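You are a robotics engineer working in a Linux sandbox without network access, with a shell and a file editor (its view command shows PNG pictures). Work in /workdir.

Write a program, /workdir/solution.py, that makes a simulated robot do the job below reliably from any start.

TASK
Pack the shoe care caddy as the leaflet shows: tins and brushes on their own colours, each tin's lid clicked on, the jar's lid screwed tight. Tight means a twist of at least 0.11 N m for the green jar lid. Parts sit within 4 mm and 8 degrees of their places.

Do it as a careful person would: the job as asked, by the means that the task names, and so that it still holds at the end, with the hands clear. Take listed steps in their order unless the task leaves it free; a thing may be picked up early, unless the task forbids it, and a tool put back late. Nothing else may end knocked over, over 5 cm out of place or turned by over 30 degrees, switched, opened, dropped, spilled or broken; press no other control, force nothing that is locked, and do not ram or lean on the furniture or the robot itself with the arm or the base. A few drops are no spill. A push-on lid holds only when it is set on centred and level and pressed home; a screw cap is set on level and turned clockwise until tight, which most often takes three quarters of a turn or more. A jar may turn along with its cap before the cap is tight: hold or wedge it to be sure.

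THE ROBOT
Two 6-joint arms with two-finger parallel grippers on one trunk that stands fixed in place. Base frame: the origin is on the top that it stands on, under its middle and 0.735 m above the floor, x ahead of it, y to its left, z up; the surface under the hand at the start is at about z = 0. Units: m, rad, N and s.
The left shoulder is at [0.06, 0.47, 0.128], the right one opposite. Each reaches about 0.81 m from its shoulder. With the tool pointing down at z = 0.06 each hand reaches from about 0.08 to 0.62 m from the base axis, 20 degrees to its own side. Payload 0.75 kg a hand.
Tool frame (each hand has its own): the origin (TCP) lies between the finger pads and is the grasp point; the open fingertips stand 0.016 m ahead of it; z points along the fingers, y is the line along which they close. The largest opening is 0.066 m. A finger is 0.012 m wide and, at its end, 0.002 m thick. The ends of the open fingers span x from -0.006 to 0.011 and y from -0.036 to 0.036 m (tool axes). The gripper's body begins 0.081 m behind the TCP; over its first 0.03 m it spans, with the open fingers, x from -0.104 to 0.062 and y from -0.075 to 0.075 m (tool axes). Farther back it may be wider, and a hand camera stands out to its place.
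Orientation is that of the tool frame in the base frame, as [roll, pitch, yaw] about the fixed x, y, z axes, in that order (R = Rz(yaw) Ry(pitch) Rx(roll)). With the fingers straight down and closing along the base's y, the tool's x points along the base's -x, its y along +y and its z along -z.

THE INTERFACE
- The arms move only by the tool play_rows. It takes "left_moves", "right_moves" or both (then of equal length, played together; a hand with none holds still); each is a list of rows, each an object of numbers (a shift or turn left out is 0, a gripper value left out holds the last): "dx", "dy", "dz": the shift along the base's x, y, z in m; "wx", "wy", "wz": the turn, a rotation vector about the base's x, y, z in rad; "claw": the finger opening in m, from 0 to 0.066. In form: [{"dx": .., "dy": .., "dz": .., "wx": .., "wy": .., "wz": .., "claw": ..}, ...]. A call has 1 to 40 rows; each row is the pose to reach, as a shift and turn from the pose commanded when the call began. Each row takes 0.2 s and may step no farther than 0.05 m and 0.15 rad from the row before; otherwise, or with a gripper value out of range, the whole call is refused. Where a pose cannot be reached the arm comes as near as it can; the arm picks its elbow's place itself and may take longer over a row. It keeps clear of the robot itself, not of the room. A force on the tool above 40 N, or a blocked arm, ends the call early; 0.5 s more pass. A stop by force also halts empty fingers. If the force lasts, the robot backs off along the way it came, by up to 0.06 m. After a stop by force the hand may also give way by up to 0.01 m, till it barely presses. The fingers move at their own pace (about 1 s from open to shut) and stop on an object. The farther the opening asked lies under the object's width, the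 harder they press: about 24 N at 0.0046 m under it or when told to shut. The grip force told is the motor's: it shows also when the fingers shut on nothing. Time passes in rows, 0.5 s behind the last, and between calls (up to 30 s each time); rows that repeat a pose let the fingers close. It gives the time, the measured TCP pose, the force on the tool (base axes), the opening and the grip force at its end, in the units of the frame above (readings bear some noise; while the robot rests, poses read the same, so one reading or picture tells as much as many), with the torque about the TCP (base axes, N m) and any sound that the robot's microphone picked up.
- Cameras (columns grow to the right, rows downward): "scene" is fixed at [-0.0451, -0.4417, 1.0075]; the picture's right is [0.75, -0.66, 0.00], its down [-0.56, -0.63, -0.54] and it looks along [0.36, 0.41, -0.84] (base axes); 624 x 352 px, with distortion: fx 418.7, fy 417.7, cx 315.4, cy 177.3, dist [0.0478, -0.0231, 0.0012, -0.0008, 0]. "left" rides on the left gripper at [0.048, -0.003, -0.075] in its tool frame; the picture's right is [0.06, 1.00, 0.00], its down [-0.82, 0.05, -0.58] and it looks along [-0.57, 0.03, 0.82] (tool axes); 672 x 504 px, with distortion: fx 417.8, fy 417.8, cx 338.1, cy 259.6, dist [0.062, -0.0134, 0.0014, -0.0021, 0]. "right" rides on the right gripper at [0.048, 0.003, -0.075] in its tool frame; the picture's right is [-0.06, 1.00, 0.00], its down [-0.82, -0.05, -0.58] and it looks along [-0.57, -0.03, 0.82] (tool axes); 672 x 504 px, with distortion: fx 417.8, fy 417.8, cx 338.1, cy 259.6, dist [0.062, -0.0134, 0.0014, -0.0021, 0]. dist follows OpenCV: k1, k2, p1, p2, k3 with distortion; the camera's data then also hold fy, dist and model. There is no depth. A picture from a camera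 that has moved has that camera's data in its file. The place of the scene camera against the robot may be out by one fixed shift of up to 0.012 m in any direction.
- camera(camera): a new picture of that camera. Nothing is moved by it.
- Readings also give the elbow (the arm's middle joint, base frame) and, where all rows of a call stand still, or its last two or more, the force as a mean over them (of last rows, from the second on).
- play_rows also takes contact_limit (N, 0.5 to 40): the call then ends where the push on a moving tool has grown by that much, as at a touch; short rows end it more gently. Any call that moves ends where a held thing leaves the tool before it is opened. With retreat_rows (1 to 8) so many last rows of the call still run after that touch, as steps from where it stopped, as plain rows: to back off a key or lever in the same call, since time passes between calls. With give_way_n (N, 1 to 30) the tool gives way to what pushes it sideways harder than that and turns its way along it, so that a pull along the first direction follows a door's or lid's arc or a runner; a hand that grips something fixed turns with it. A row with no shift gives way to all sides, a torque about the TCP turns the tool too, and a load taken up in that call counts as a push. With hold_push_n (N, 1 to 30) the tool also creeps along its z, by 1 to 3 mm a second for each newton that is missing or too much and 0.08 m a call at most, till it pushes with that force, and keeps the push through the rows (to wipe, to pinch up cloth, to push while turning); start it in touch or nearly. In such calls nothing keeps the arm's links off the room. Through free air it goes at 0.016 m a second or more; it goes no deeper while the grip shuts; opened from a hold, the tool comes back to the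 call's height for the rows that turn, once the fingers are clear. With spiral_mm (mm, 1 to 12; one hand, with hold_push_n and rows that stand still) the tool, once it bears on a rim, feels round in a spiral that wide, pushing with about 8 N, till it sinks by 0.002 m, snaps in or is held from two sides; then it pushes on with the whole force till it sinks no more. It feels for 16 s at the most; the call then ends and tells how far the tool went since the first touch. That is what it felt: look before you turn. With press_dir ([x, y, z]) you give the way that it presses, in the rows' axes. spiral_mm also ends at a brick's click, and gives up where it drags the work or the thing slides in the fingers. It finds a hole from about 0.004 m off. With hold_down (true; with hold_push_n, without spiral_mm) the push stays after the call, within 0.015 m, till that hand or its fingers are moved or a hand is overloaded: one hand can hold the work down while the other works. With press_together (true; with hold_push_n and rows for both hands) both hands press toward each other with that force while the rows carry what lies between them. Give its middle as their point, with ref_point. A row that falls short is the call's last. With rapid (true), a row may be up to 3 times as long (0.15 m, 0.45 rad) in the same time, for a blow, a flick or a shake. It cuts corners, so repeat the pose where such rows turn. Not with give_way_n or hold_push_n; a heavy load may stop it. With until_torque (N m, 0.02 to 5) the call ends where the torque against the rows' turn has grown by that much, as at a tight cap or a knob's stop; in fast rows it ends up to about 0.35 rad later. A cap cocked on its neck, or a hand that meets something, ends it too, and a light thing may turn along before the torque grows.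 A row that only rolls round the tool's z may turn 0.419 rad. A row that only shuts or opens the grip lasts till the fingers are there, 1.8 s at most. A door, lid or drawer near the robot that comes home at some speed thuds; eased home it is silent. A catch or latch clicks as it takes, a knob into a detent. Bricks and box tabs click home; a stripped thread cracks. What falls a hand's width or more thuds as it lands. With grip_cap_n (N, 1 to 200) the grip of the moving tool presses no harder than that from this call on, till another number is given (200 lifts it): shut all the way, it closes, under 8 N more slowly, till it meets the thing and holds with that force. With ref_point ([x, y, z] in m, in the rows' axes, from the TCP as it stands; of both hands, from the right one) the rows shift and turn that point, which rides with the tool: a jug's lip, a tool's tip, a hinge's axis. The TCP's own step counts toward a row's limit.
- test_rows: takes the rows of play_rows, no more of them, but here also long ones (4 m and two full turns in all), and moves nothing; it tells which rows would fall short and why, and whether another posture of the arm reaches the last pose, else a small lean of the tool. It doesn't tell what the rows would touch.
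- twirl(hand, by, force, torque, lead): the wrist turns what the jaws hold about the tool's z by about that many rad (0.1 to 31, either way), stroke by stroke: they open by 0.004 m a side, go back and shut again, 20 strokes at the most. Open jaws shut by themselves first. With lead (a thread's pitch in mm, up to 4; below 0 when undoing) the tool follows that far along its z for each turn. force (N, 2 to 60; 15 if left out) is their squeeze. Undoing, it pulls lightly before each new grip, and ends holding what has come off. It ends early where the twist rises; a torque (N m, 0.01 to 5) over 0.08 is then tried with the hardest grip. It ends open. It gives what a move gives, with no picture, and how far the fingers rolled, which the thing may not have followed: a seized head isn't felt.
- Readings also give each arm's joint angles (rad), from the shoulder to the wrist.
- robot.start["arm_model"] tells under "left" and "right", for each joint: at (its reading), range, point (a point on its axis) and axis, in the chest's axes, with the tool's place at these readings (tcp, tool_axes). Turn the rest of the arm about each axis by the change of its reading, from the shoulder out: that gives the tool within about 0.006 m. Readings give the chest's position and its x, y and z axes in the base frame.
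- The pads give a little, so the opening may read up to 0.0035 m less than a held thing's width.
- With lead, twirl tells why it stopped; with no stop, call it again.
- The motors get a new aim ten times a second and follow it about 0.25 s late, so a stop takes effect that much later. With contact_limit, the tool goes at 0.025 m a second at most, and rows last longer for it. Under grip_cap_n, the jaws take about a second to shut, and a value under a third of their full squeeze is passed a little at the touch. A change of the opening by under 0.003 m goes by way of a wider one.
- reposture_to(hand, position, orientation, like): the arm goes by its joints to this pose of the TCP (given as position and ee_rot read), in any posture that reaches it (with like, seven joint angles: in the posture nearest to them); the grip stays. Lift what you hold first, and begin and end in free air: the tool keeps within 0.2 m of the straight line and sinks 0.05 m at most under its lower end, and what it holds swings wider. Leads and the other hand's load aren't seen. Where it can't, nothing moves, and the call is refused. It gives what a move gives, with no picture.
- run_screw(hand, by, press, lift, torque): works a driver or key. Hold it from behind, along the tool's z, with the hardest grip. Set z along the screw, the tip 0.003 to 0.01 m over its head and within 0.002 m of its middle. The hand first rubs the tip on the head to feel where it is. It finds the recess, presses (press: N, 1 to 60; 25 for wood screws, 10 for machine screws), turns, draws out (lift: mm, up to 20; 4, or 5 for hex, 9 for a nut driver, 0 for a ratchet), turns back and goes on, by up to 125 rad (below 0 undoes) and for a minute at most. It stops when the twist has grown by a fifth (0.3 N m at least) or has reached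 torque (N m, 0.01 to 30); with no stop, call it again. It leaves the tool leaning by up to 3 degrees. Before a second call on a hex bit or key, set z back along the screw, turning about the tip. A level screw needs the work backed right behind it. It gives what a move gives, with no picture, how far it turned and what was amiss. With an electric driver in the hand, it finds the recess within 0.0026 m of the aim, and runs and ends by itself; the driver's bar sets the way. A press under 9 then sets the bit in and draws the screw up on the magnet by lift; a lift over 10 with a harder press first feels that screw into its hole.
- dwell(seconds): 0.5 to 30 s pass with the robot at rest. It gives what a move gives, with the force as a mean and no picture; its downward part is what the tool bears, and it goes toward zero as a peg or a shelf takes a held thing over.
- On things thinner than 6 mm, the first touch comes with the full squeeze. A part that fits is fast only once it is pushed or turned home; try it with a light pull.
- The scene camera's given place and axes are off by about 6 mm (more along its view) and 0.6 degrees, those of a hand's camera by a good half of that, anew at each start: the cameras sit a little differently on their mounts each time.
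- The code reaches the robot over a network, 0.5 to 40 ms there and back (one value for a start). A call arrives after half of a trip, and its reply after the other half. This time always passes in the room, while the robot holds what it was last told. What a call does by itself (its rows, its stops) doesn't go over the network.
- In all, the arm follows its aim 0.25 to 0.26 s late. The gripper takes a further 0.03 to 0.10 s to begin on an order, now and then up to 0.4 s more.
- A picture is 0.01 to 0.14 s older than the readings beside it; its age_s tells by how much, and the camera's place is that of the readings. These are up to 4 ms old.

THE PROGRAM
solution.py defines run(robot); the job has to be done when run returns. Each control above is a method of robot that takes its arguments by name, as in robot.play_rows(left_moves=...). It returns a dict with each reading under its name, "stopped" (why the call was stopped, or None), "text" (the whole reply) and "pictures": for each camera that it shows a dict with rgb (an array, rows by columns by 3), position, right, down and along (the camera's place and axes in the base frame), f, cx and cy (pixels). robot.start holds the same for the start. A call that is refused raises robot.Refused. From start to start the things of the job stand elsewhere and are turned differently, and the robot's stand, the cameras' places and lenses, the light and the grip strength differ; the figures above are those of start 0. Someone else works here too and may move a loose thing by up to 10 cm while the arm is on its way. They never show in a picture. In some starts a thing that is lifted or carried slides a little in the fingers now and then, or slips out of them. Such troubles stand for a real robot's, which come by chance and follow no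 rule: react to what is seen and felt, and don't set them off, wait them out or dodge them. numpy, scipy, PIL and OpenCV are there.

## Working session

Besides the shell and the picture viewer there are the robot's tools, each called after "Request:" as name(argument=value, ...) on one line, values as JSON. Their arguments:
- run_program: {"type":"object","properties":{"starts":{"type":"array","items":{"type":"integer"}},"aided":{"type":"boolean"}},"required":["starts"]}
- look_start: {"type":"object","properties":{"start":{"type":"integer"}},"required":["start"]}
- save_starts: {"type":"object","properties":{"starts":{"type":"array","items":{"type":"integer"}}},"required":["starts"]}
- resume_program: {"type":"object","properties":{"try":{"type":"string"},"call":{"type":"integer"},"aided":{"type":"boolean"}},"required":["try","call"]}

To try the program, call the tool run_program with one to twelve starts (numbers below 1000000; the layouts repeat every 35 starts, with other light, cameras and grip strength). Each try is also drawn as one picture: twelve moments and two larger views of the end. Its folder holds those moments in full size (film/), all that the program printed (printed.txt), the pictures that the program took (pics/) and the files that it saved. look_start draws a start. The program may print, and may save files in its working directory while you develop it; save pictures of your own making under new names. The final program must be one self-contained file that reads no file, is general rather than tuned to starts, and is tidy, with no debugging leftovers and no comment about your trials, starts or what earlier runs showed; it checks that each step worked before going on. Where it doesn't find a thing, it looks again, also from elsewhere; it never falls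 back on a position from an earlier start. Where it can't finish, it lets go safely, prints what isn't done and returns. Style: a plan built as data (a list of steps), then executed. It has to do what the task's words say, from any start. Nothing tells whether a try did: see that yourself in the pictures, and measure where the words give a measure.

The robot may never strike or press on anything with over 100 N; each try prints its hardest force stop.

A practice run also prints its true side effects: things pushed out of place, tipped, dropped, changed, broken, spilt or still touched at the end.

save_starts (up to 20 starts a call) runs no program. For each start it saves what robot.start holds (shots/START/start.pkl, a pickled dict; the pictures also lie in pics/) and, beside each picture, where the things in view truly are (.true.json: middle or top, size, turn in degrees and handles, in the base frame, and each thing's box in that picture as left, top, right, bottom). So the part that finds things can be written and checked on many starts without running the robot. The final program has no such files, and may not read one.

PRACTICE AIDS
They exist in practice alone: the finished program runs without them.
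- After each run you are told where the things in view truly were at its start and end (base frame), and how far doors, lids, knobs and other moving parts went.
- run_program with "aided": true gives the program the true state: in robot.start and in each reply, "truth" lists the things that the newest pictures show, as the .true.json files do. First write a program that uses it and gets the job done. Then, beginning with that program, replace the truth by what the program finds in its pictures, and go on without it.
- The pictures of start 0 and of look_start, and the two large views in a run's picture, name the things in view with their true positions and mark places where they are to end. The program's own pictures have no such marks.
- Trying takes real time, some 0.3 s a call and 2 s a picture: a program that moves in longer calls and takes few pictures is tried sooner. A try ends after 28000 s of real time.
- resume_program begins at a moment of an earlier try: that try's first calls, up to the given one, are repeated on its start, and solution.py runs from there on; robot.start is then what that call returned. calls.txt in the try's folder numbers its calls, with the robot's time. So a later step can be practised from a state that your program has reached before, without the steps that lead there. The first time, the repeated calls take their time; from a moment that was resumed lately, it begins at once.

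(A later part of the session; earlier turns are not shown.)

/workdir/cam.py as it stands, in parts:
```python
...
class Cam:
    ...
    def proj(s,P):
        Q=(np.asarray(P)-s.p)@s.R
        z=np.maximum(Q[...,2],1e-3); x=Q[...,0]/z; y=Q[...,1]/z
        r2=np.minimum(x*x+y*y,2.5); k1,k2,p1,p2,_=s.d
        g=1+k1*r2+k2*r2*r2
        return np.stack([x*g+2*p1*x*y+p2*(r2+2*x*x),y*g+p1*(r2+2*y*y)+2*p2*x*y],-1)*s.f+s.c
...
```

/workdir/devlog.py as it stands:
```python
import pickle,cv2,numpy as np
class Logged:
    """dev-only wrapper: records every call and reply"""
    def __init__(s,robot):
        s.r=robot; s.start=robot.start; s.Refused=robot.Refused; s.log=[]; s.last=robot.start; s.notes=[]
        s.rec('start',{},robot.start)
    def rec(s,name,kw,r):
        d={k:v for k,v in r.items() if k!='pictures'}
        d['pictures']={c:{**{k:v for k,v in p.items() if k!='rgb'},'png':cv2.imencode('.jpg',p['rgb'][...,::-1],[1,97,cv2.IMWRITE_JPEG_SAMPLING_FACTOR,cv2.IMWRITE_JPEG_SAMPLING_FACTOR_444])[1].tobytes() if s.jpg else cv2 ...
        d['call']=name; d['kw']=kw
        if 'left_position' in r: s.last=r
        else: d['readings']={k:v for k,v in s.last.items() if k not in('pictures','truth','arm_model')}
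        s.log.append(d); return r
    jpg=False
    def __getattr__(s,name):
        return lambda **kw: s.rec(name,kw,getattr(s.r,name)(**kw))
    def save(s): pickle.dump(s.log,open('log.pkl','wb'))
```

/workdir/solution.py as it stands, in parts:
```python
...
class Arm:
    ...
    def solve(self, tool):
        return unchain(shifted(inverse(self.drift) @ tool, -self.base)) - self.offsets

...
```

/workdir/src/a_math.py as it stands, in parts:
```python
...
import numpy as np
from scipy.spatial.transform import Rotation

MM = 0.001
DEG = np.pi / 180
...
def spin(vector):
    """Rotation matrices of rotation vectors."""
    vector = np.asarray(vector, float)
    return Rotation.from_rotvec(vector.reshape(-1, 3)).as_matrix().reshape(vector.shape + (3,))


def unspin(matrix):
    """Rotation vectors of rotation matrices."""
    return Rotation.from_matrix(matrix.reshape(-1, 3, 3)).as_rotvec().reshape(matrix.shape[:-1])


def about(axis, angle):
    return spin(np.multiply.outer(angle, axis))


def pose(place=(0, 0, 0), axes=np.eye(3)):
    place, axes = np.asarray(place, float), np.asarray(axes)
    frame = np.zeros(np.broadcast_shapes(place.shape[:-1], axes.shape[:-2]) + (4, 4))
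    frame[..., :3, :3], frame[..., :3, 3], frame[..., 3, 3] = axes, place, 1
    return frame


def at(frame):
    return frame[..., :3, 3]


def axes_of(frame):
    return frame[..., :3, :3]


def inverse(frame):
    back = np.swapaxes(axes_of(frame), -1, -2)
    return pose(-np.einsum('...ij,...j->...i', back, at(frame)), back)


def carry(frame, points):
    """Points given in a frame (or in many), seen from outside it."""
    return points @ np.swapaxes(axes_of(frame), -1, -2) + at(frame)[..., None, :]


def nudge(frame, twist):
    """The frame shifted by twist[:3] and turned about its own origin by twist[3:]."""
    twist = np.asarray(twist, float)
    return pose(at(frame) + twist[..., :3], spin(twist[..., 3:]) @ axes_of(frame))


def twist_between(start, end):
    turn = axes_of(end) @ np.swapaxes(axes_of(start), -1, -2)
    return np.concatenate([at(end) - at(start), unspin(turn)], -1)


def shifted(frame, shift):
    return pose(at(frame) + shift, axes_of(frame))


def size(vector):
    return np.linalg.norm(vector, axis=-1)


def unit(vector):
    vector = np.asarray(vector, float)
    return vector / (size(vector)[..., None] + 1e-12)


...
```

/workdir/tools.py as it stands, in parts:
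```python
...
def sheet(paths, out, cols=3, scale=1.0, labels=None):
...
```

```bash
cd /workdir && cat > crops.py <<'E'
from tools import *; from cam import *
import sys
G,out=pickle.load(open('cal2.pkl','rb'))
TA=json.load(open('truth_all.json'))
def best(name,n=6):
    L=[]
    for o in out:
        c=Cam(o['v'],o['p'],o['R'])
        m=None
        for t in TA[str(o['s'])]:
            if name in t['name']:
                P=np.array(t['centre']); U=c.proj(P); d=(P-c.p)@c.R[:,2]; r=max(t['size'])*0.62/d*418 if d>0 else 0
                if d>0 and r*.7<U[0]<672-r*.7 and r*.7<U[1]<504-r*.7 and (U[1]+r*.5<170 or abs(U[0]-338)<110): L.append((d,U,r,o))
    L.sort(key=lambda x:x[0]); R=[]; cnt={}
    for d,U,r,o in L:
        if cnt.get(o['s'],0)>=2: continue
        cnt[o['s']]=cnt.get(o['s'],0)+1
        im=cv2.imdecode(np.frombuffer(o['v']['png'],np.uint8),1); k=110/r
        R.append(cv2.warpAffine(im,np.array([[-k,0,110+k*U[0]],[0,-k,110+k*U[1]]]),(220,220),flags=cv2.INTER_CUBIC))
    return (R+[np.zeros((220,220,3),np.uint8)]*n)[:n]
ims=[]
for n in ['dauber','horn','eraser','stick','black','beige','cream jar','green','blue wax tin','red wax tin','yellow wax tin','red wax lid']: ims+=best(n,4)
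sheet(ims,'v/a.png',8,1,['']*len(ims))
E
python3 crops.py
```

```text
(no output)
```

View /workdir/v/a.png

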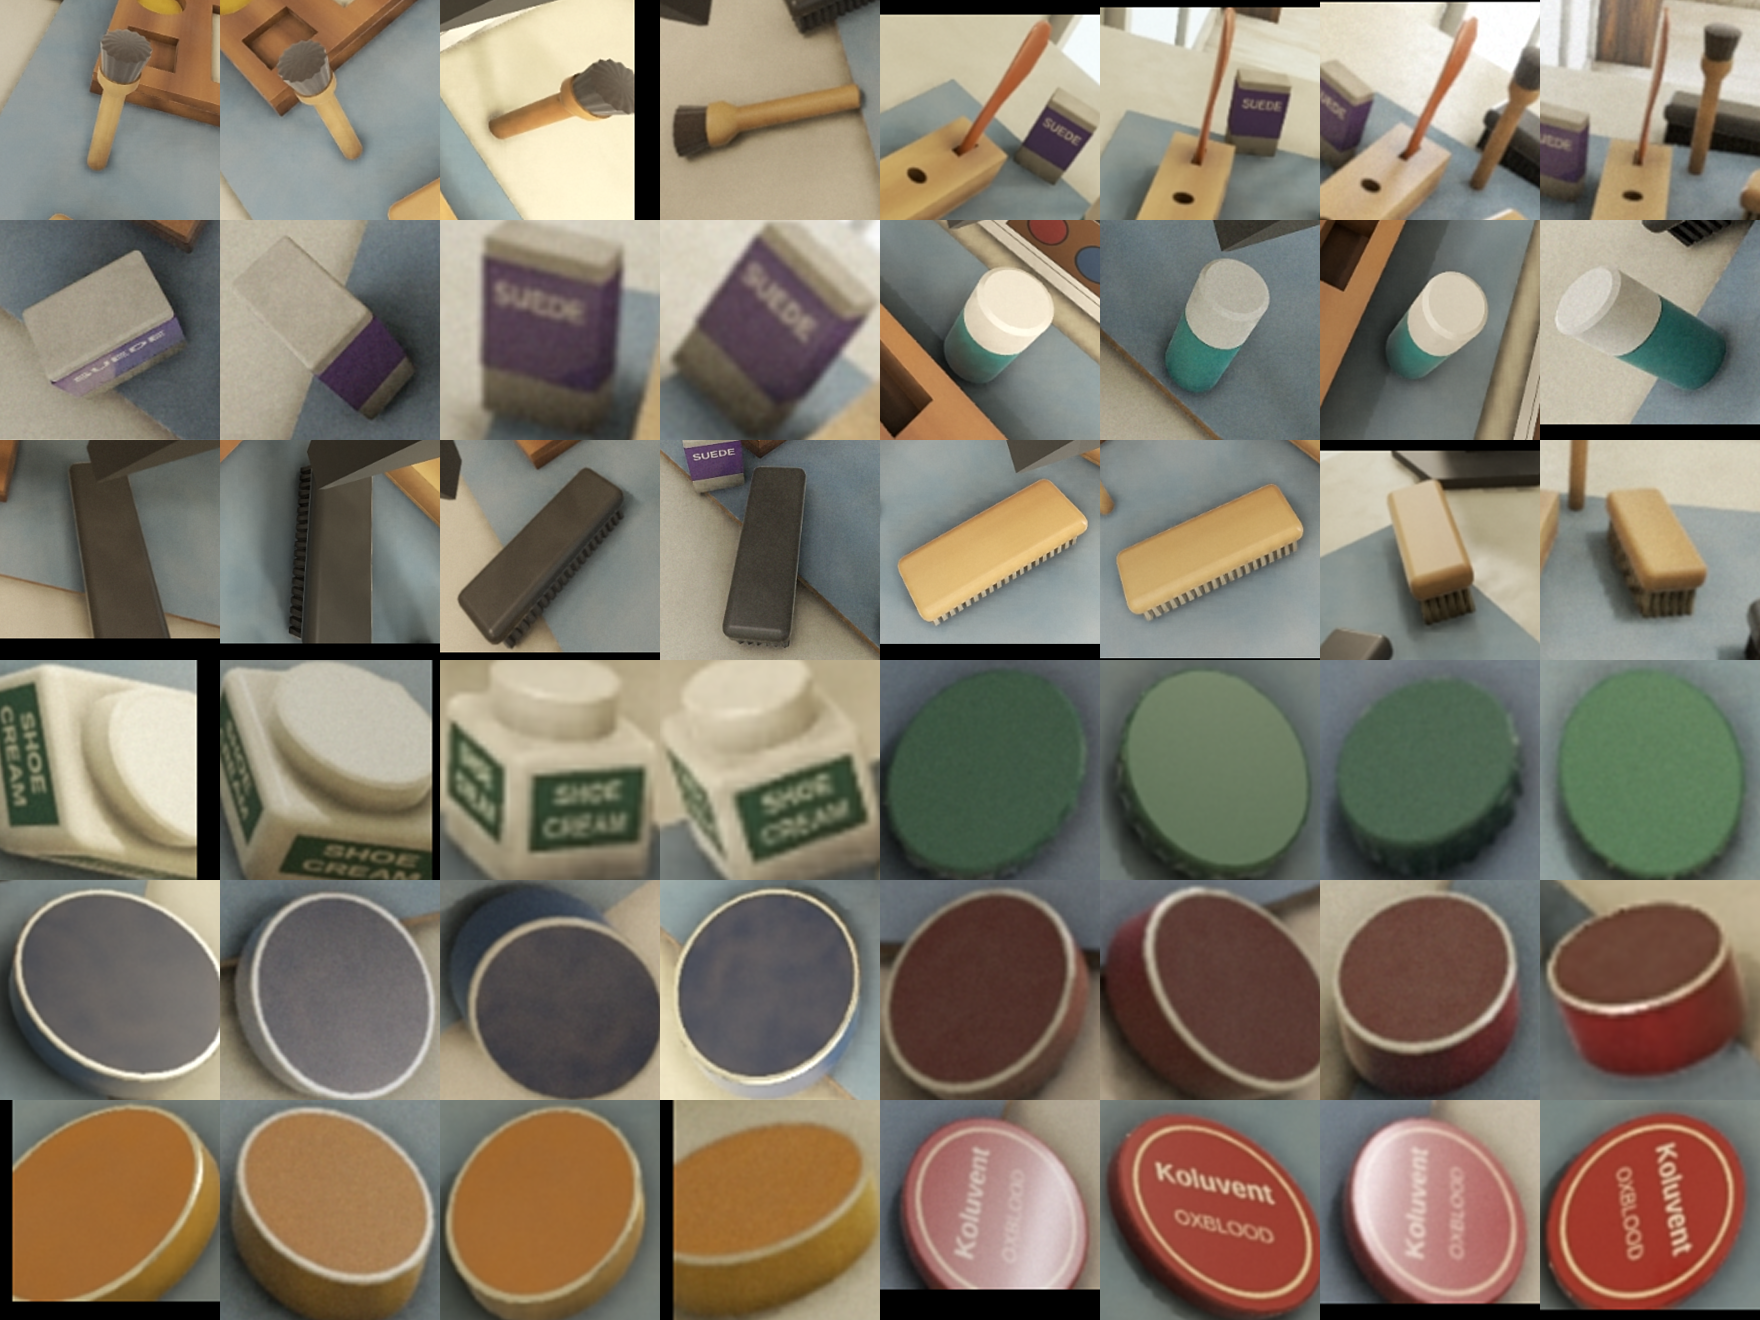

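```bash
cd /workdir && sed -i 's/^from scipy.spatial.transform import Rotation/from scipy.spatial import ConvexHull\nfrom scipy.spatial.transform import Rotation/' src/a_math.py && cat > src/c_shapes.py <<'E'
# ---------------------------------------------------------------- shapes

def slab(z, length, width, corner=0.0, x=0.0, y=0.0):
    """Corners of a level rectangle, rounded by corner. All sizes of shapes are given in mm."""
    steps = int(min(10, np.ceil(2.5 * np.sqrt(corner))))
    angles = (np.arange(4)[:, None] + np.linspace(0, 1, steps + 1)) * np.pi / 2
    hubs = np.array([[1, 1], [-1, 1], [-1, -1], [1, -1]]) * (np.array([length, width]) / 2 - corner)
    rim = (hubs[:, None] + corner * np.stack([np.cos(angles), np.sin(angles)], -1)).reshape(-1, 2)
    return np.c_[rim + [x, y], np.full(len(rim), z)]


def disc(z, diameter, x=0.0, y=0.0):
    return slab(z, diameter, diameter, diameter / 2, x, y)


class Part:
    """A convex body of one paint. A mark is paint only: it neither hides nor blocks."""

    def __init__(self, paint, *corners, mark=False):
        self.paint, self.mark = paint, mark
        self.hull = ConvexHull(np.unique(np.vstack(corners).round(4), axis=0) * MM)
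        self.corners = self.hull.points[self.hull.vertices]
        self.planes = np.unique(self.hull.equations.round(6), axis=0)

    def height(self, points):
        """How far points lie outside."""
        return (points @ self.planes[:, :3].T + self.planes[:, 3]).max(-1)

    def hides(self, points, eye, margin):
        near = points @ self.planes[:, :3].T + self.planes[:, 3] - margin
        far = self.planes[:, :3] @ eye + self.planes[:, 3] - margin
        cross = near / np.where(np.abs(near - far) < 1e-12, 1e-12, near - far)
        enter, leave = np.where(near > 0, cross, 0).max(1), np.where(far > 0, cross, 1).min(1)
        return (enter < leave) & ~((near > 0) & (far > 0)).any(1)

    def edges(self, spacing):
        """Rows of: a point on an edge, its direction, the normals of the two faces, its length."""
        rows, hull = [], self.hull
        for face, (ends, others) in enumerate(zip(hull.simplices, hull.neighbors)):
            for skip, other in enumerate(others):
                normals = hull.equations[[face, other], :3]
                if other > face and normals[0] @ normals[1] < 0.9999:
                    start, end = hull.points[np.delete(ends, skip)]
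                    count = int(size(end - start) / spacing) + 1
                    rest = np.r_[unit(end - start), normals.ravel(), size(end - start) / count]
                    rows += [np.r_[start + (end - start) * (i + 0.5) / count, rest] for i in range(count)]
        return np.array(rows)

    def skin(self, spacing):
        """Points spread evenly over the faces, and their normals."""
        corners = self.hull.points[self.hull.simplices]
        areas = np.cumsum(size(np.cross(corners[:, 1] - corners[:, 0], corners[:, 2] - corners[:, 0]))) / 2
        order = np.arange(int(areas[-1] / spacing ** 2) + 1) + 0.5
        faces = np.searchsorted(areas, order / len(order) * areas[-1])
        out, across = np.sqrt(order * 0.7549 % 1), order * 0.5698 % 1
        shares = np.stack([1 - out, out * across, out * (1 - across)], 1)
        return np.einsum('nk,nkd->nd', shares, corners[faces]), self.hull.equations[faces, :3]


def mark(paint, outline, inward=-Z):
    """A patch of paint with this outline, on a face that has the body on its inward side."""
    return Part(paint, outline - 0.05 * inward, outline + 0.5 * inward, mark=True)


class Shape:
    """A union of parts, with the edges and the skin by which pictures are matched."""

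    def __init__(self, *parts, spacing=3 * MM):
        self.parts, self.spacing = parts, spacing
        self.solids = [part for part in parts if not part.mark]
        self.corners = np.vstack([part.corners for part in self.solids])
        self.low, self.high = self.corners.min(0), self.corners.max(0)
        self.middle, self.reach = (self.low + self.high) / 2, size(self.high - self.low) / 2
        edges, skin = [], []
        for index, part in enumerate(parts):
            rows, (points, normals) = part.edges(spacing), part.skin(1.5 * spacing)
            edges.append(rows[self.height(rows[:, :3]) > -0.1 * MM])
            bare = np.min([other.height(points + 0.02 * MM * normals) for other in parts], 0) > 0
            skin.append(np.c_[points, normals, np.full(len(points), index)][bare])
        self.edges, skin = np.vstack(edges), np.vstack(skin)
        self.skin, self.normals, self.owners = skin[:, :3], skin[:, 3:6], skin[:, 6].astype(int)

    def height(self, points):
        return np.min([part.height(points) for part in self.solids], 0)

    def hides(self, points, eye, margin=-0.15 * MM):
        """Which points this shape hides from the eye; all are given in its own frame."""
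        rays, hidden = unit(points - eye), np.zeros(len(points), bool)
        close = size(np.cross(rays, self.middle - eye)) < self.reach + margin
        for part in self.solids if close.any() else ():
            hidden[close] |= part.hides(points[close], eye, margin)
        return hidden

    def outline(self, eye):
        """The contours and creases that the eye sees, as rows of Part.edges."""
        rows = self.edges
        first, second = (((eye - rows[:, :3]) * rows[:, i:i + 3]).sum(1) > 0 for i in (6, 9))
        sharp = (rows[:, 6:9] * rows[:, 9:12]).sum(1) < 0.5
        rows = rows[(first != second) | (first & sharp)]
        return rows[~self.hides(rows[:, :3], eye)]
E
cat > src/e_vision.py <<'E'
# ---------------------------------------------------------------- pictures

def spread(shift, turn):
    """Covariance of a pose that is in doubt by these amounts."""
    return np.diag(np.r_[np.broadcast_to(shift, 3), np.broadcast_to(turn, 3)] ** 2.0)


def picture_pose(picture):
    axes = np.array([picture['right'], picture['down'], picture['along']]).T
    return pose(picture['position'], spin(unspin(axes)))


class View:
    """A picture without lens distortion, the pose of its camera and the pixels that the hand leaves free."""

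    def __init__(self, picture, eye):
        self.focus = np.array([picture['f'], picture.get('fy', picture['f'])])
        self.centre = np.array([picture['cx'], picture['cy']])
        self.size = np.array(picture['rgb'].shape[1::-1])
        lens = np.vstack([np.c_[np.diag(self.focus), self.centre], Z])
        maps = cv2.initUndistortRectifyMap(lens, np.array(picture.get('dist', [0] * 5), float), None, lens,
                                           tuple(self.size), cv2.CV_32FC1)
        self.rgb = cv2.remap(picture['rgb'], *maps, cv2.INTER_CUBIC, borderMode=cv2.BORDER_REPLICATE)
        self.free = np.all([(part > 3) & (part < end - 4) for part, end in zip(maps, self.size)], 0)
        self.eye = eye

    def project(self, points):
        local = (points - at(self.eye)) @ axes_of(self.eye)
        return local[..., :2] / np.maximum(local[..., 2:], 5 * MM) * self.focus + self.centre, local[..., 2]

    def rays(self, pixels):
        flat = (pixels - self.centre) / self.focus
        return np.concatenate([flat, np.ones_like(flat[..., :1])], -1) @ axes_of(self.eye).T

    def shows(self, points):
        pixels, depth = self.project(points)
        cells = np.clip(np.rint(pixels), 0, self.size - 1).astype(int)
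        inside = ((pixels > 3) & (pixels < self.size - 4)).all(-1) & (depth > 0.02)
        return inside & self.free[cells[..., 1], cells[..., 0]]

    def contour(self, shape, frame, others=()):
        """Visible edge points of a shape: places, pixels, normals in the picture, pixel lengths."""
        rows = shape.outline(carry(inverse(frame), at(self.eye)[None])[0])
        points = carry(frame, rows[:, :3])
        keep = self.shows(points)
        for other, place in others:
            back = inverse(place)
            keep[keep] = ~other.hides(carry(back, points[keep]), carry(back, at(self.eye)[None])[0], 0.3 * MM)
        points, rows = points[keep], rows[keep]
        pixels = self.project(points)[0]
        step = self.project(points + rows[:, 3:6] @ axes_of(frame).T * 1e-4)[0] - pixels
        return points, pixels, unit(step[:, ::-1] * [1, -1]), size(step) * rows[:, 12] / 1e-4

    def nearest_edges(self, pixels, normals, reach):
        """How far along its normal each pixel finds an edge; nan where there is none."""
        steps = np.arange(-reach - 1.5, reach + 1.6, 0.5)
        spots = (pixels[:, None] + normals[:, None] * steps[:, None]).astype(np.float32)
        profile = sum(cv2.remap(self.rgb, spots + side * np.float32(normals[:, None, ::-1] * [1, -1]), None,
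                                cv2.INTER_LINEAR).astype(np.float32) for side in (-1, 0, 1)) / 3
        profile = cv2.GaussianBlur(profile, (7, 1), 1.2)
        slope, steps = size(profile[:, 4:] - profile[:, :-4]) / 2, steps[3:-3]
        before, here, after = slope[:, :-2], slope[:, 1:-1], slope[:, 2:]
        peaks = (here > before) & (here >= after) & (here > 3)
        merit = peaks * np.minimum(here, 14) * np.exp(-1.6 * (steps / reach) ** 2)
        pick = np.arange(len(pixels)), merit.argmax(1)
        fine = 0.25 * (before - after)[pick] / np.minimum((before - 2 * here + after)[pick], -1e-6)
        return np.where(merit[pick] > 0, steps[pick[1]] + fine, np.nan)

    def slopes(self, points, normals, pivot):
        """How many pixels edge points move along their normals under a twist about the pivot."""
        local = (points - at(self.eye)) @ axes_of(self.eye)
        flat = normals * self.focus / local[:, 2:]
        push = np.c_[flat, -(flat * local[:, :2]).sum(1) / local[:, 2]] @ axes_of(self.eye).T
        return np.c_[push, np.cross(points - pivot, push)]


def turned(frame, twist, pivot):
    return shifted(pose(axes=spin(twist[3:])) @ shifted(frame, -pivot), pivot + twist[:3])


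def fit_edges(view, shape, frame, doubt, others=(), pivot=None, reaches=(5, 3, 2, 2)):
    """Moves a shape until its edges lie on those of the picture, as far as doubt allows.

    Returns the pose, what the picture alone knows of it (an information matrix) and the share of edges found.
    """
    pivot = carry(frame, shape.middle[None])[0] if pivot is None else pivot
    prior, total, known, share = np.linalg.inv(doubt), np.zeros(6), np.zeros((6, 6)), 0.0
    for reach in reaches:
        points, pixels, normals, lengths = view.contour(shape, turned(frame, total, pivot), others)
        if len(points) < 8:
            break
        gaps = view.nearest_edges(pixels, normals, reach)
        found, step = np.isfinite(gaps), np.zeros(6)
        gaps, slopes = np.where(found, gaps, 0), view.slopes(points, normals, pivot + total[:3])
        for scale in reach * np.array([0.6, 0.3, 0.2]):
            weights = found * np.minimum(lengths / 8, 1) / (scale ** 2 + (gaps - slopes @ step) ** 2)
            known = slopes.T @ (slopes * weights[:, None]) / 3
            step = np.linalg.solve(known + prior, slopes.T @ (weights * gaps) / 3 - prior @ total)
        total = total + step
        share = lengths @ (found & (np.abs(gaps - slopes @ step) < 1)) / lengths.sum()
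    return turned(frame, total, pivot), known, share
E
cat > src/d_models.py <<'E'
# ---------------------------------------------------------------- what stands on the table

MAT_TOP, DECK_TOP, RACK_TOP = 8 * MM, 31 * MM, 54 * MM

MAT = Part('mat', slab(0, 320, 880, x=9), slab(8, 320, 880, x=9))
CADDY = Shape(
    MAT, Part('wood', slab(5, 194, 320), slab(31, 194, 320)),
    Part('wood', slab(25, 44, 320, x=75), slab(54, 44, 320, x=75)),
    mark('red', disc(31, 51.5, -59, 115)), mark('blue', disc(31, 51.5, -59, 40)),
    mark('yellow', disc(31, 51.5, -59, -35)), mark('wood', slab(31, 45.6, 45.6, 0, -59, -115)),
    mark('black', slab(31, 36.2, 114.4, 0, 11, 78)), mark('cream', slab(31, 36.2, 114.4, 0, 11, -78)),
    mark('hole', disc(54, 27.4, 75, -126)), mark('hole', slab(54, 21.4, 41.4, 0, 75, -60)),
    mark('hole', slab(54, 7.4, 24.8, 0, 75, 8)), mark('hole', disc(54, 14.2, 75, 70)),
    mark('hole', disc(54, 14.2, 75, 128)), spacing=7 * MM)
E
cat > build.sh <<'E'
#!/bin/bash
# usage: build.sh [extra files]  -> lib.py (sources only) and solution.py (sources + extras)
cd /workdir
: > lib.py
for f in src/*.py; do cat $f >> lib.py; printf '\n\n' >> lib.py; done
if [ $# -gt 0 ]; then cat lib.py "$@" > solution.py; fi
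E
chmod +x build.sh; ./build.sh; cat > t1.py <<'E'
from lib import *; import pickle,time
np.set_printoptions(linewidth=200,suppress=True,precision=2)
G,out=pickle.load(open('cal2.pkl','rb'))
S=[]
for o in out:
    v=o['v']; S.append(dict(s=o['s'],h=o['h'],pic={k:v[k] for k in('f','fy','cx','cy','dist','position','right','down','along')},png=v['png'],eye=pose(o['p']-o['C'],o['R']),rd=v['rd'],mask=o['mask'],C=o['C']))
pickle.dump(S,open('views.pkl','wb'))
print(len(CADDY.edges),len(CADDY.skin))
rng=np.random.default_rng(0); E=[]
for o in S[::4]:
    t=time.time()
    V=View(dict(o['pic'],rgb=cv2.imdecode(np.frombuffer(o['png'],np.uint8),1)[...,::-1].copy()),nudge(o['eye'],rng.normal(size=6)*np.r_[[.001]*3,[.003]*3]))
    V.free&=np.unpackbits(o['mask']).reshape(504,672)==0
    t1=time.time()
    F,H,sh=fit_edges(V,CADDY,np.eye(4),spread(.003,.01),pivot=at(V.eye))
    E.append(np.r_[twist_between(o['eye'],inverse(F)@V.eye)*1e3,sh,t1-t,time.time()-t1,np.sqrt(np.diag(np.linalg.inv(H)))*1e3])
E=np.array(E); print(E[:8]); print(np.sqrt((E**2).mean(0)))
E
python3 t1.py
```

```text
1414 5664
[[-0.68 -0.42  0.52  1.1  -0.58  1.05  0.86  0.01  0.01  0.33  0.35  0.31  0.66  1.    0.7 ]
 [-0.1  -0.05  0.42  0.65 -0.23 -0.01  0.93  0.01  0.01  0.33  0.19  0.27  0.52  0.97  0.52]
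 [-0.02 -0.34 -1.33 -0.07 -2.51 -0.26  0.91  0.01  0.01  0.25  0.53  0.44  1.17  0.98  0.85]
 [ 0.03 -0.49  0.23  0.64 -0.26  0.25  0.86  0.01  0.01  0.43  0.26  0.38  0.56  1.12  0.4 ]
 [ 0.3  -0.47  0.71  0.87 -0.48 -0.91  0.74  0.01  0.01  0.36  0.16  0.38  0.49  1.08  0.42]
 [ 0.2   0.19  0.22 -0.4   1.17 -0.33  0.85  0.01  0.01  0.4   0.22  0.32  0.63  1.06  0.54]
 [ 0.18 -0.    0.25  0.29  0.8  -0.33  0.95  0.01  0.01  0.31  0.25  0.23  0.65  0.96  0.48]
 [-0.33  0.69  0.09 -1.79 -0.97 -1.18  0.98  0.01  0.01  0.22  0.23  0.12  0.69  0.8   0.43]]
[0.28 0.49 0.95 1.09 1.89 0.75 0.92 0.01 0.01 0.3  0.24 0.25 0.7  0.93 0.51]
```

```bash
cd /workdir && cat > tune.py <<'E'
from lib import *; import pickle,time
from scipy.spatial import cKDTree
np.set_printoptions(linewidth=200,suppress=True,precision=2)
def dec(png): return cv2.imdecode(np.frombuffer(png,np.uint8),1)[...,::-1].copy()
def oldviews():
    R=[]
    for o in pickle.load(open('views.pkl','rb')):
        V=View(dict(o['pic'],rgb=dec(o['png'])),o['eye']); V.free&=np.unpackbits(o['mask']).reshape(504,672)==0; V.o=o; R.append(V)
    return R
def tune(build,P,items,doubt,keys=None,iters=4,reaches=(3,2,2),reg=0.5,pivot_eye=False,verbose=True):
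    """items: list of [view, frame, others]; frames are refit"""
    P=dict(P); keys=keys or list(P)
    for it in range(iters):
        S=build(**P); Ss=[build(**{**P,k:P[k]+.1}) for k in keys]
        H=np.zeros((len(keys),)*2); b=np.zeros(len(keys)); rr=[]; prior=np.linalg.inv(doubt); sh=[]
        for item in items:
            V,F0,oth=item[:3]
            piv=at(V.eye) if pivot_eye else carry(F0,S.middle[None])[0]
            F,_,s=fit_edges(V,S,F0,doubt,oth,piv,reaches); sh.append(s); item[3:]=[F]
            pts,px,n,l=V.contour(S,F,oth)
            if len(pts)<10: continue
            g=V.nearest_edges(px,n,reaches[-1]); ok=np.isfinite(g); pts,px,n,l,g=pts[ok],px[ok],n[ok],l[ok],g[ok]
            if len(pts)<10: continue
            w=np.minimum(l/8,1)/(.16+g*g)/3; A=V.slopes(pts,n,piv); B=[]
            for S2 in Ss:
                p2=carry(F,S2.outline(carry(inverse(F),at(V.eye)[None])[0])[:,:3]); d,i=cKDTree(p2).query(pts)
                B.append(np.clip(((V.project(p2[i])[0]-px)*n).sum(1)/.1,-12,12)*(d<.0004))
            B=np.array(B).T; AB=A.T@(B*w[:,None]); K=np.linalg.inv(A.T@(A*w[:,None])+prior)
            H+=B.T@(B*w[:,None])-AB.T@K@AB; b+=B.T@(w*g); rr.append(g)
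        d=np.linalg.solve(H+reg*np.eye(len(keys)),b)
        for k,x in zip(keys,d): P[k]=round(float(P[k]+np.clip(1.3*x,-1,1)),2)
    if verbose: print(len(items),'med',np.median(np.abs(np.concatenate(rr))).round(3),'share',np.mean(sh).round(2),{k:(P[k],float(s.round(2))) for k,s in zip(keys,np.sqrt(np.diag(np.linalg.inv(H+1e-3*np.eye(len(keys))))))})
    return P
def draw(V,items,k=1,box=None,col=(0,255,0)):
    im=V.rgb[...,::-1].copy(); x0,y0=0,0
    if box is not None:
        x0,y0,r=box; x0-=r; y0-=r; k=k/(2*r); im=cv2.warpAffine(im,np.array([[k,0,-k*x0],[0,k,-k*y0]]),(int(round(2*r*k)),)*2,flags=cv2.INTER_CUBIC)
    elif k!=1: im=cv2.warpAffine(im,np.array([[k,0,0],[0,k,0.]]),None if 0 else (int(im.shape[1]*k),int(im.shape[0]*k)),flags=cv2.INTER_CUBIC)
    for S,F,*o in items:
        for u in V.contour(S,F,o[0] if o else ())[1]: cv2.circle(im,tuple(np.rint((u-[x0,y0])*k*8).astype(int).tolist()),6,col,-1,cv2.LINE_AA,3)
    return im
E
cat > t1.py <<'E'
from tune import *
print(pickle.load(open('cal2.pkl','rb'))[0])
def build(zd,xr,xt,y1,y2,y3,dt,xj,yj,dj,xb,yk,ye,bx,by,xh,ys,ds,yer,ex,ey,yh,hx,hy,d1,d2,dd,mx,my,ml,mw,L,W,zt):
    return Shape(Part('mat', slab(0, ml, mw, x=mx,y=my), slab(8, ml, mw, x=mx,y=my)), Part('wood', slab(5, L, W), slab(zd, L, W)),
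    Part('wood', slab(25, L/2-xr, W, x=(L/2+xr)/2), slab(zt, L/2-xr, W, x=(L/2+xr)/2)),
    mark('red', disc(zd, dt, xt, y1)), mark('blue', disc(zd, dt, xt, y2)),
    mark('yellow', disc(zd, dt, xt, y3)), mark('wood', slab(zd, dj, dj, 0, xj, yj)),
    mark('black', slab(zd, bx, by, 0, xb, yk)), mark('cream', slab(zd, bx, by, 0, xb, ye)),
    mark('hole', disc(zt, ds, xh, ys)), mark('hole', slab(zt, ex, ey, 0, xh, yer)),
    mark('hole', slab(zt, hx, hy, 0, xh, yh)), mark('hole', disc(zt, dd, xh, d1)),
    mark('hole', disc(zt, dd, xh, d2)), spacing=7 * MM)
P=dict(zd=31,xr=53,xt=-59,y1=115,y2=40,y3=-35,dt=51.5,xj=-59,yj=-115,dj=45.6,xb=11,yk=78,ye=-78,bx=36.2,by=114.4,xh=75,ys=-126,ds=27.4,yer=-60,ex=21.4,ey=41.4,yh=8,hx=7.4,hy=24.8,d1=70,d2=128,dd=14.2,mx=9,my=0,ml=320,mw=880,L=194,W=320,zt=54)
Vs=oldviews()
items=[[V,np.eye(4),()] for V in Vs[::2]]
tune(build,P,items,spread(.003,.01),[k for k in P if k not in('zt','d2','ys','xh')],pivot_eye=True)
E
time python3 t1.py
```

```text
{'zd': np.float64(30.89), 'xr': np.float64(53.07), 'xt': np.float64(-59.08), 'yr': np.float64(114.98), 'yb': np.float64(39.94), 'yy': np.float64(-35.12), 'rt': np.float64(25.75), 'xj': np.float64(-59.01), 'yj': np.float64(-115.17), 'hj': np.float64(22.87), 'xb': np.float64(10.9), 'yk': np.float64(77.99), 'ye': np.float64(-78.1), 'bx': np.float64(18.14), 'by': np.float64(57.2), 'xh': np.float64(75.05), 'ys': np.float64(-126.07), 'rs': np.float64(13.65), 'yer': np.float64(-60.03), 'ex': np.float64(10.69), 'ey': np.float64(20.72), 'yh': np.float64(8.01), 'hx': np.float64(3.67), 'hy': np.float64(12.42), 'y1': np.float64(70.06), 'y2': np.float64(128.09), 'rd': np.float64(7.1), 'zt': 54, 'zf': 20, 'mx': np.float64(8.93), 'my': np.float64(-0.21), 'mhx': np.float64(159.69), 'mhy': 440, 'hX': np.float64(97.0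)}
125 med 0.139 share 0.92 {'zd': (30.9, 0.02), 'xr': (53.04, 0.01), 'xt': (-59.02, 0.02), 'y1': (114.94, 0.03), 'y2': (39.95, 0.02), 'y3': (-35.06, 0.02), 'dt': (51.64, 0.02), 'xj': (-58.98, 0.02), 'yj': (-115.07, 0.03), 'dj': (45.73, 0.03), 'xb': (10.91, 0.01), 'yk': (77.97, 0.03), 'ye': (-78.04, 0.03), 'bx': (36.28, 0.02), 'by': (114.35, 0.04), 'ds': (27.42, 0.04), 'yer': (-60.0, 0.03), 'ex': (21.37, 0.04), 'ey': (41.4, 0.06), 'yh': (8.0, 0.05), 'hx': (7.34, 0.05), 'hy': (24.81, 0.1), 'd1': (70.03, 0.04), 'dd': (14.33, 0.04), 'mx': (8.97, 0.02), 'my': (-0.09, 0.12), 'ml': (319.26, 0.05), 'mw': (879.21, 0.26), 'L': (193.92, 0.03), 'W': (319.86, 0.05)}
real	0m37.605s
user	0m45.555s
sys	0m0.850s
```

```bash
cd /workdir && sed -i "s/MAT = Part('mat', slab(0, 320, 880, x=9), slab(8, 320, 880, x=9))/MAT = Part('mat', slab(0, 319.3, 879.3, x=9), slab(8, 319.3, 879.3, x=9))/" src/d_models.py && ./build.sh && cat > t1.py <<'E'
from tune import *
Vs=oldviews()
def samp(V,P):
    ok=V.shows(P); u=np.rint(V.project(P[ok])[0]).astype(int)
    return np.median(V.rgb[u[:,1],u[:,0]],0) if ok.sum()>15 else np.full(3,np.nan)
g=np.random.default_rng(0)
def area(x0,x1,y0,y1,z): return np.c_[g.uniform(x0,x1,300),g.uniform(y0,y1,300),np.full(300,z)]*MM
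R=dict(mat=np.vstack([area(-140,160,170,430,8),area(-140,60,-430,-170,8),area(-145,-105,-170,170,8)]),table=area(-260,-160,-300,300,0),deck=area(-30,-10,-150,150,31),red=area(-68,-50,106,124,25),cream=area(2,20,-120,-35,25))
D={}
for V in Vs: D.setdefault((V.o['s'],V.o['h']),[]).append([samp(V,P) for P in R.values()]+[V.rgb[::4,::4].reshape(-1,3).mean(0)])
for k,v in D.items():
    v=np.array(v); print(k,*[f'{n} {np.nanmedian(v[:,i],0).round()} {np.nanstd(np.log(v[:,i,1])):.2f}' for i,n in enumerate(list(R)+['mean'])])
print(np.array(D[4,'left'])[:20,:,1].T)
# whole-start sheet
import glob
ims=[cv2.resize(cv2.imread(f'shots/{s}/pics/000_{c}.png'),(200,150),interpolation=cv2.INTER_AREA) for c in('left','right') for s in range(40)]
cv2.imwrite('v/a.png',np.vstack([np.hstack(ims[i:i+10]) for i in range(0,80,10)]))
E
python3 t1.py 2>&1 | grep -v Warn
```

```text
(3, 'left') mat [112. 120. 125.] 0.04 table [195. 185. 166.] 0.05 deck [139. 101.  76.] 0.11 red [131.  53.  49.] 0.06 cream [190. 176. 151.] 0.05 mean [109. 103.  96.] 0.08
(3, 'right') mat [112. 122. 125.] 0.06 table [185. 177. 158.] 0.05 deck [127.  87.  58.] 0.07 red [129.  51.  46.] 0.07 cream [182. 172. 147.] 0.07 mean [112. 103.  91.] 0.09
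(4, 'left') mat [126. 134. 126.] 0.08 table [206. 197. 170.] 0.04 deck [152. 106.  70.] 0.12 red [148.  62.  52.] 0.06 cream [202. 189. 155.] 0.04 mean [124. 113.  93.] 0.08
(4, 'right') mat [152. 161. 156.] 0.05 table [244. 236. 204.] 0.05 deck [172. 116.  72.] 0.06 red [180.  73.  61.] 0.06 cream [239. 225. 188.] 0.07 mean [151. 138. 116.] 0.08
(5, 'left') mat [151. 159. 153.] 0.07 table [213. 206. 184.] 0.04 deck [169. 128.  91.] 0.12 red [175.  78.  66.] 0.07 cream [216. 206. 177.] 0.05 mean [131. 123. 107.] 0.07
(5, 'right') mat [129. 133. 125.] 0.05 table [196. 180. 151.] 0.05 deck [143.  91.  53.] 0.09 red [149.  56.  45.] 0.04 cream [189. 171. 139.] 0.09 mean [119. 105.  86.] 0.08
(10, 'left') mat [134. 142. 143.] 0.07 table [211. 207. 192.] 0.07 deck [164. 124.  96.] 0.12 red [156.  67.  59.] 0.06 cream [202. 190. 165.] 0.05 mean [127. 120. 107.] 0.08
(10, 'right') mat [133. 138. 134.] 0.08 table [198. 188. 164.] 0.07 deck [148. 100.  64.] 0.05 red [148.  59.  50.] 0.07 cream [206. 191. 160.] 0.05 mean [134. 120. 101.] 0.09
[[136.   136.   134.   120.   150.   127.5  118.   133.   137.   153.   131.   143.5  141.   136.   138.   128.5  138.   135.   118.   130.  ]
 [197.      nan 200.   188.5  203.   195.      nan 197.      nan 210.   199.   207.5  204.   209.   205.   191.   206.   193.   194.   195.  ]
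 [111.   128.   103.   103.   133.    97.   106.   114.    90.    97.   120.5  104.   112.   101.   102.   106.   101.   144.    92.5  109.  ]
 [ 63.      nan  62.      nan  67.    58.      nan  61.    51.      nan    nan  64.    65.    58.      nan    nan    nan  64.      nan  62.  ]
 [189.   197.   191.   188.      nan 183.   194.   186.   196.   199.   192.   197.   199.   195.   195.   182.   189.   184.   185.   183.  ]
 [121.32 117.88 120.17  97.49 115.33 112.   108.31 100.4  111.29 114.15 113.21 120.56 126.73 119.29 112.6  102.98 113.85 108.57 108.   125.41]]
```

View /workdir/v/a.png

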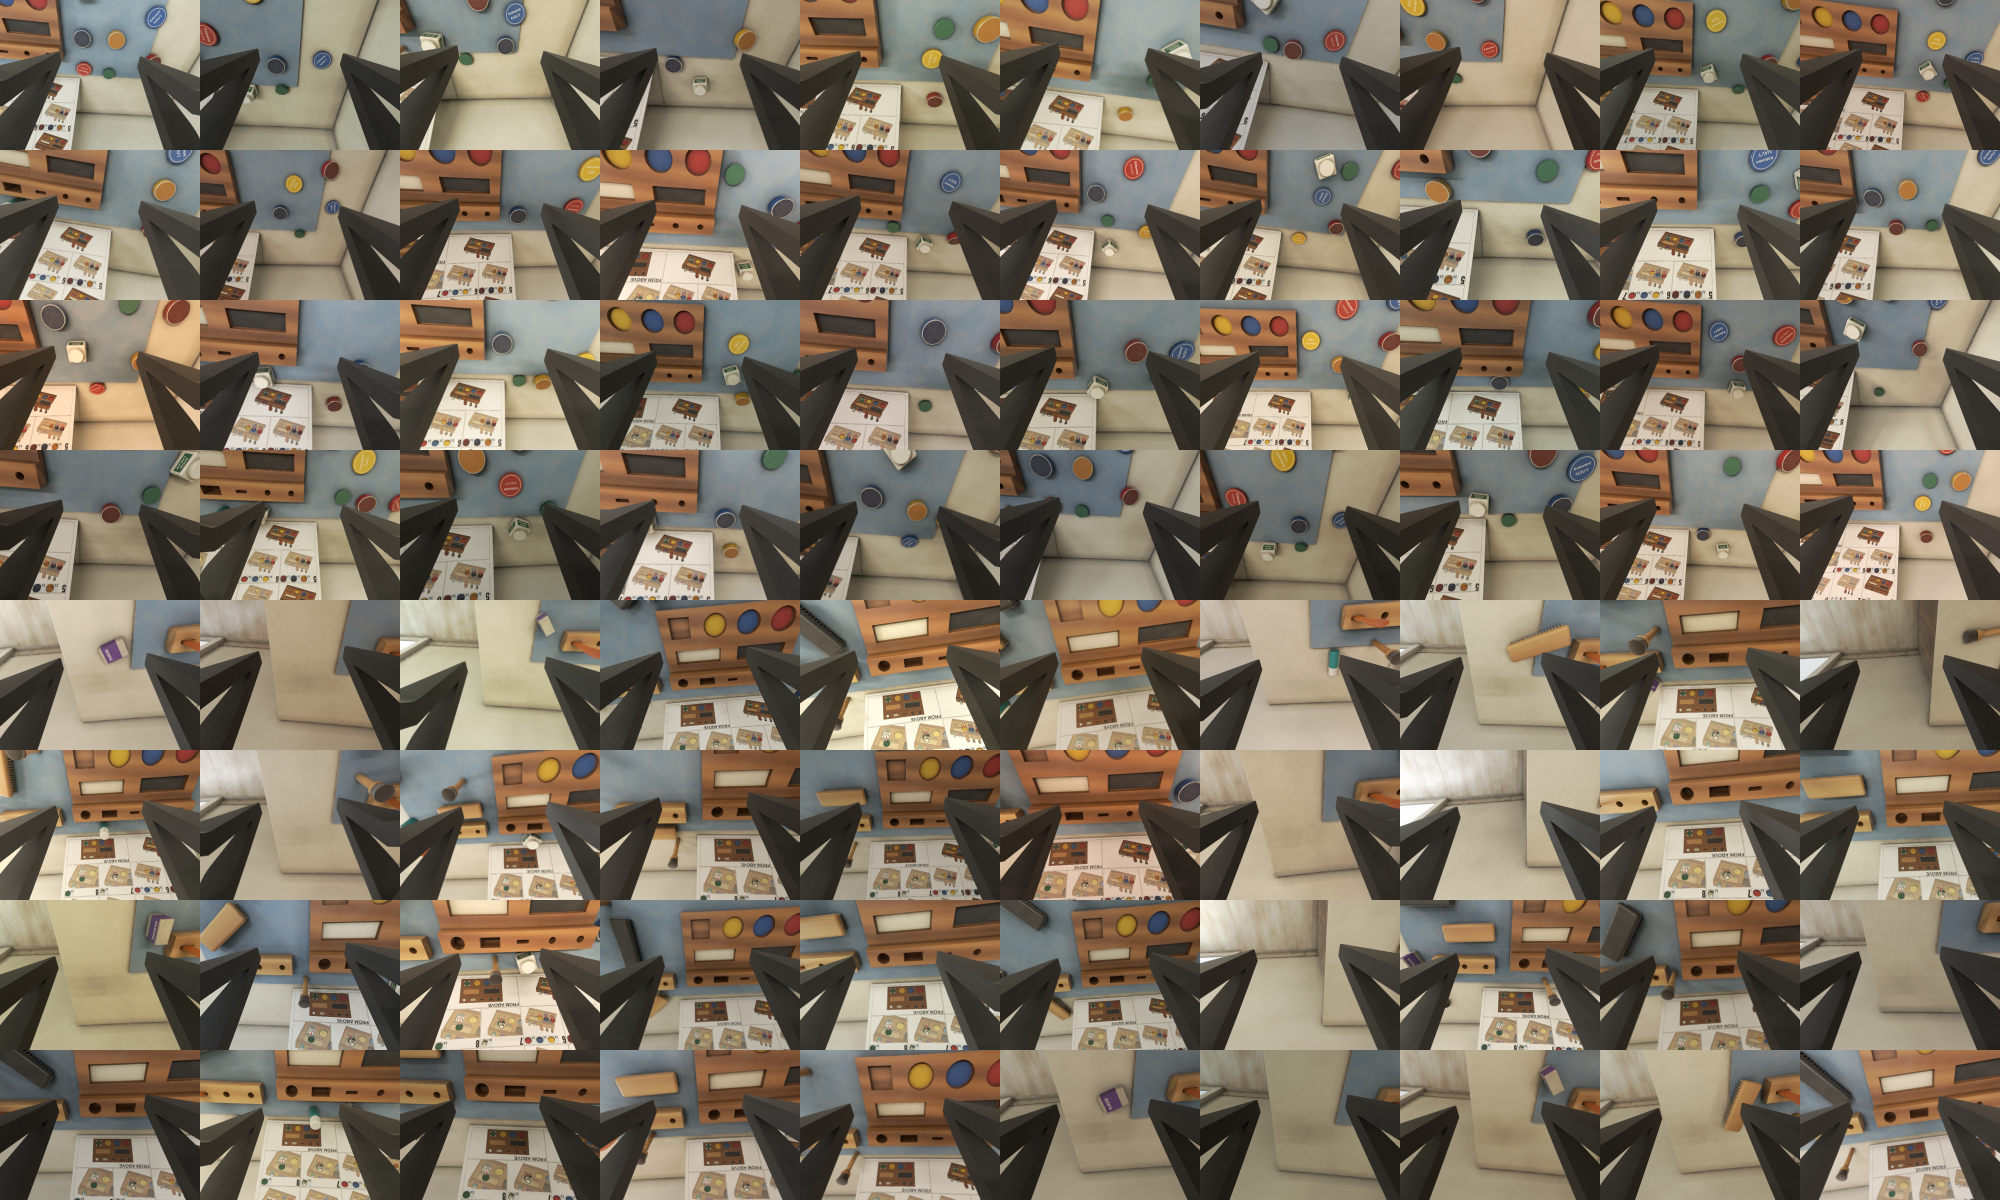

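```bash
cd /workdir && cat > t2.py <<'E'
from tune import *; from tools import sheet; import json,sys
Vs=oldviews(); TA=json.load(open('truth_all.json'))
def tin(d=50,h=22,w=47.4,dz=0): return Shape(Part('a',disc(0,d),disc(h,d)),mark('b',disc(h+dz,w)))
def lid(d=54,h=10,r1=47,r2=44.5): return Shape(Part('a',disc(0,d),disc(h,d)),mark('b',disc(h,r1)),mark('a',disc(h+.01,r2)))
def cap(d=41,h=14,t=39): return Shape(Part('a',disc(0,d),disc(h-1,d),disc(h,t)))
def jar(w=44,h=37,c=4,n=36,H=49,l0=8,l1=28,lw=32):
    lab=np.array([[w/2,y,z] for y in(-lw/2,lw/2) for z in(l0,l1)])
    return Shape(Part('a',slab(0,w,w,c),slab(h-2,w,w,c),slab(h,w-4,w-4,c-2)),Part('a',disc(30,n),disc(H,n)),*[mark('b',lab@about(Z,k*np.pi/2).T,about(Z,k*np.pi/2)@-X) for k in range(4)])
def brush(L=120,W=40,z0=18,H=34,c=4.5,l=112,w=34): return Shape(Part('a',slab(z0,L-5,W-5,c-2.5),slab(z0+1,L-1.5,W-1.5,c-.7),slab(z0+3.5,L,W,c),slab(H-3.5,L,W,c),slab(H-1,L-1.5,W-1.5,c-.7),slab(H,L-7,W-7,c-3.5)),Part('b',slab(0,l,w),slab(z0+1,l,w)))
def stick(d=26,z=52,dc=26,H=78,t=23): return Shape(Part('a',disc(0,d),disc(z,d)),Part('b',disc(z,dc),disc(H-2,dc),disc(H,t)))
def eraser(L=40,W=20,H=58,z0=14,z1=50): return Shape(Part('a',slab(0,L,W,1),slab(z0,L,W,1)),Part('b',slab(z0,L,W,1),slab(z1,L,W,1)),Part('a',slab(z1,L,W,1),slab(H,L,W,1)))
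def dauber(d=13,z1=70,z2=77,z3=85,dc=22,db=20,dt=26,H=104): return Shape(Part('a',disc(0,d),disc(z1+1,d)),Part('a',disc(z1,d),disc(z2,dc),disc(z3,dc)),Part('b',disc(z3,db),disc(H,dt)))
def block(L=165,W=45,H=30,x1=-50,x2=0,d=14.2): return Shape(Part('a',slab(0,L,W),slab(H,L,W)),mark('b',disc(H,d,x1)),mark('b',disc(H,d,x2)))
B={'wax tin':tin,'wax lid':lid,'jar lid':cap,'cream jar':jar,'travel brush':brush,'stick':stick,'eraser':eraser,'dauber':dauber,'block':block}
import inspect
ims=[]
for name,f in B.items():
    if len(sys.argv)>1 and name not in sys.argv[1:]: continue
    P={k:v.default for k,v in inspect.signature(f).parameters.items()}; items=[]; S=f()
    for V in Vs:
        T=TA[str(V.o['s'])] if name!='block' else [dict(name='block',centre=V.o['C']+[.094,-.285,.023],size=[.165,.045,.03],yaw=-90,tilt=0)]
        for t in T:
            if name in t['name'] and not t['tilt']:
                F=pose(np.array(t['centre'])-V.o['C']-[0,0,t['size'][2]/2],about(Z,t['yaw']*DEG)); d=V.project(at(F))[1]
                if V.shows(carry(F,S.corners)).mean()>.8 and d<.33 and CADDY.hides(carry(F,S.corners)+[0,0,.001],at(V.eye)).mean()<.05: items.append([V,F,[(CADDY,np.eye(4))],d])
    items.sort(key=lambda i:i[3]); items=items[:60]; print(name,end=' ')
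    P=tune(f,P,items,spread([.0015,.0015,.0007],[.004,.004,.015]),[k for k in P if k not in('dz','c') ],iters=6,reaches=(4,3,2))
    S=f(**P)
    for V,_,o,F in [items[i] for i in (0,len(items)//6,len(items)//3,len(items)//2)]:
        u,d=V.project(carry(F,S.middle[None])[0]); ims.append(draw(V,[(S,F,o)],300,(u[0],u[1],S.reach*1.05/d*418)))
sheet(ims,'v/a.png',6,1,['']*len(ims))
E
time python3 t2.py
```

```text
wax tin 17 med 0.201 share 0.93 {'d': (49.92, 0.08), 'h': (21.73, 0.29), 'w': (46.48, 0.07)}
wax lid 10 med 0.18 share 0.95 {'d': (52.85, 0.17), 'h': (10.55, 0.82), 'r1': (46.84, 0.15), 'r2': (43.09, 0.14)}
jar lid 14 med 0.298 share 0.86 {'d': (40.92, 0.18), 'h': (13.46, 0.75), 't': (39.06, 1.99)}
cream jar 1 med 0.198 share 0.95 {'w': (44.48, 0.36), 'h': (34.75, 0.79), 'n': (34.58, 0.23), 'H': (45.36, 0.58), 'l0': (8.85, 0.56), 'l1': (29.4, 0.54), 'lw': (33.74, 0.6)}
travel brush 8 med 0.246 share 0.88 {'L': (119.28, 0.29), 'W': (39.19, 0.2), 'z0': (18.47, 0.63), 'H': (32.14, 0.57), 'l': (109.2, 0.35), 'w': (33.91, 0.51)}
stick 8 med 0.158 share 0.95 {'d': (26.02, 0.1), 'z': (50.7, 0.62), 'dc': (26.11, 0.09), 'H': (77.99, 0.5), 't': (22.79, 0.54)}
eraser 7 med 0.288 share 0.89 {'L': (39.86, 0.15), 'W': (20.28, 0.1), 'H': (57.4, 0.64), 'z0': (15.93, 0.73), 'z1': (52.04, 0.64)}
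dauber 5 med 0.197 share 0.9 {'d': (13.05, 0.12), 'z1': (70.27, 0.76), 'z2': (78.21, 0.75), 'z3': (85.39, 0.69), 'dc': (22.84, 0.16), 'db': (22.8, 0.2), 'dt': (26.01, 0.15), 'H': (102.41, 0.62)}
block 3 med 0.116 share 0.82 {'L': (165.56, 0.78), 'W': (45.3, 0.21), 'H': (29.43, 1.1), 'x1': (-51.01, 0.53), 'x2': (0.05, 0.22), 'd': (14.28, 0.26)}
real	0m15.477s
user	0m17.538s
sys	0m0.545s
```

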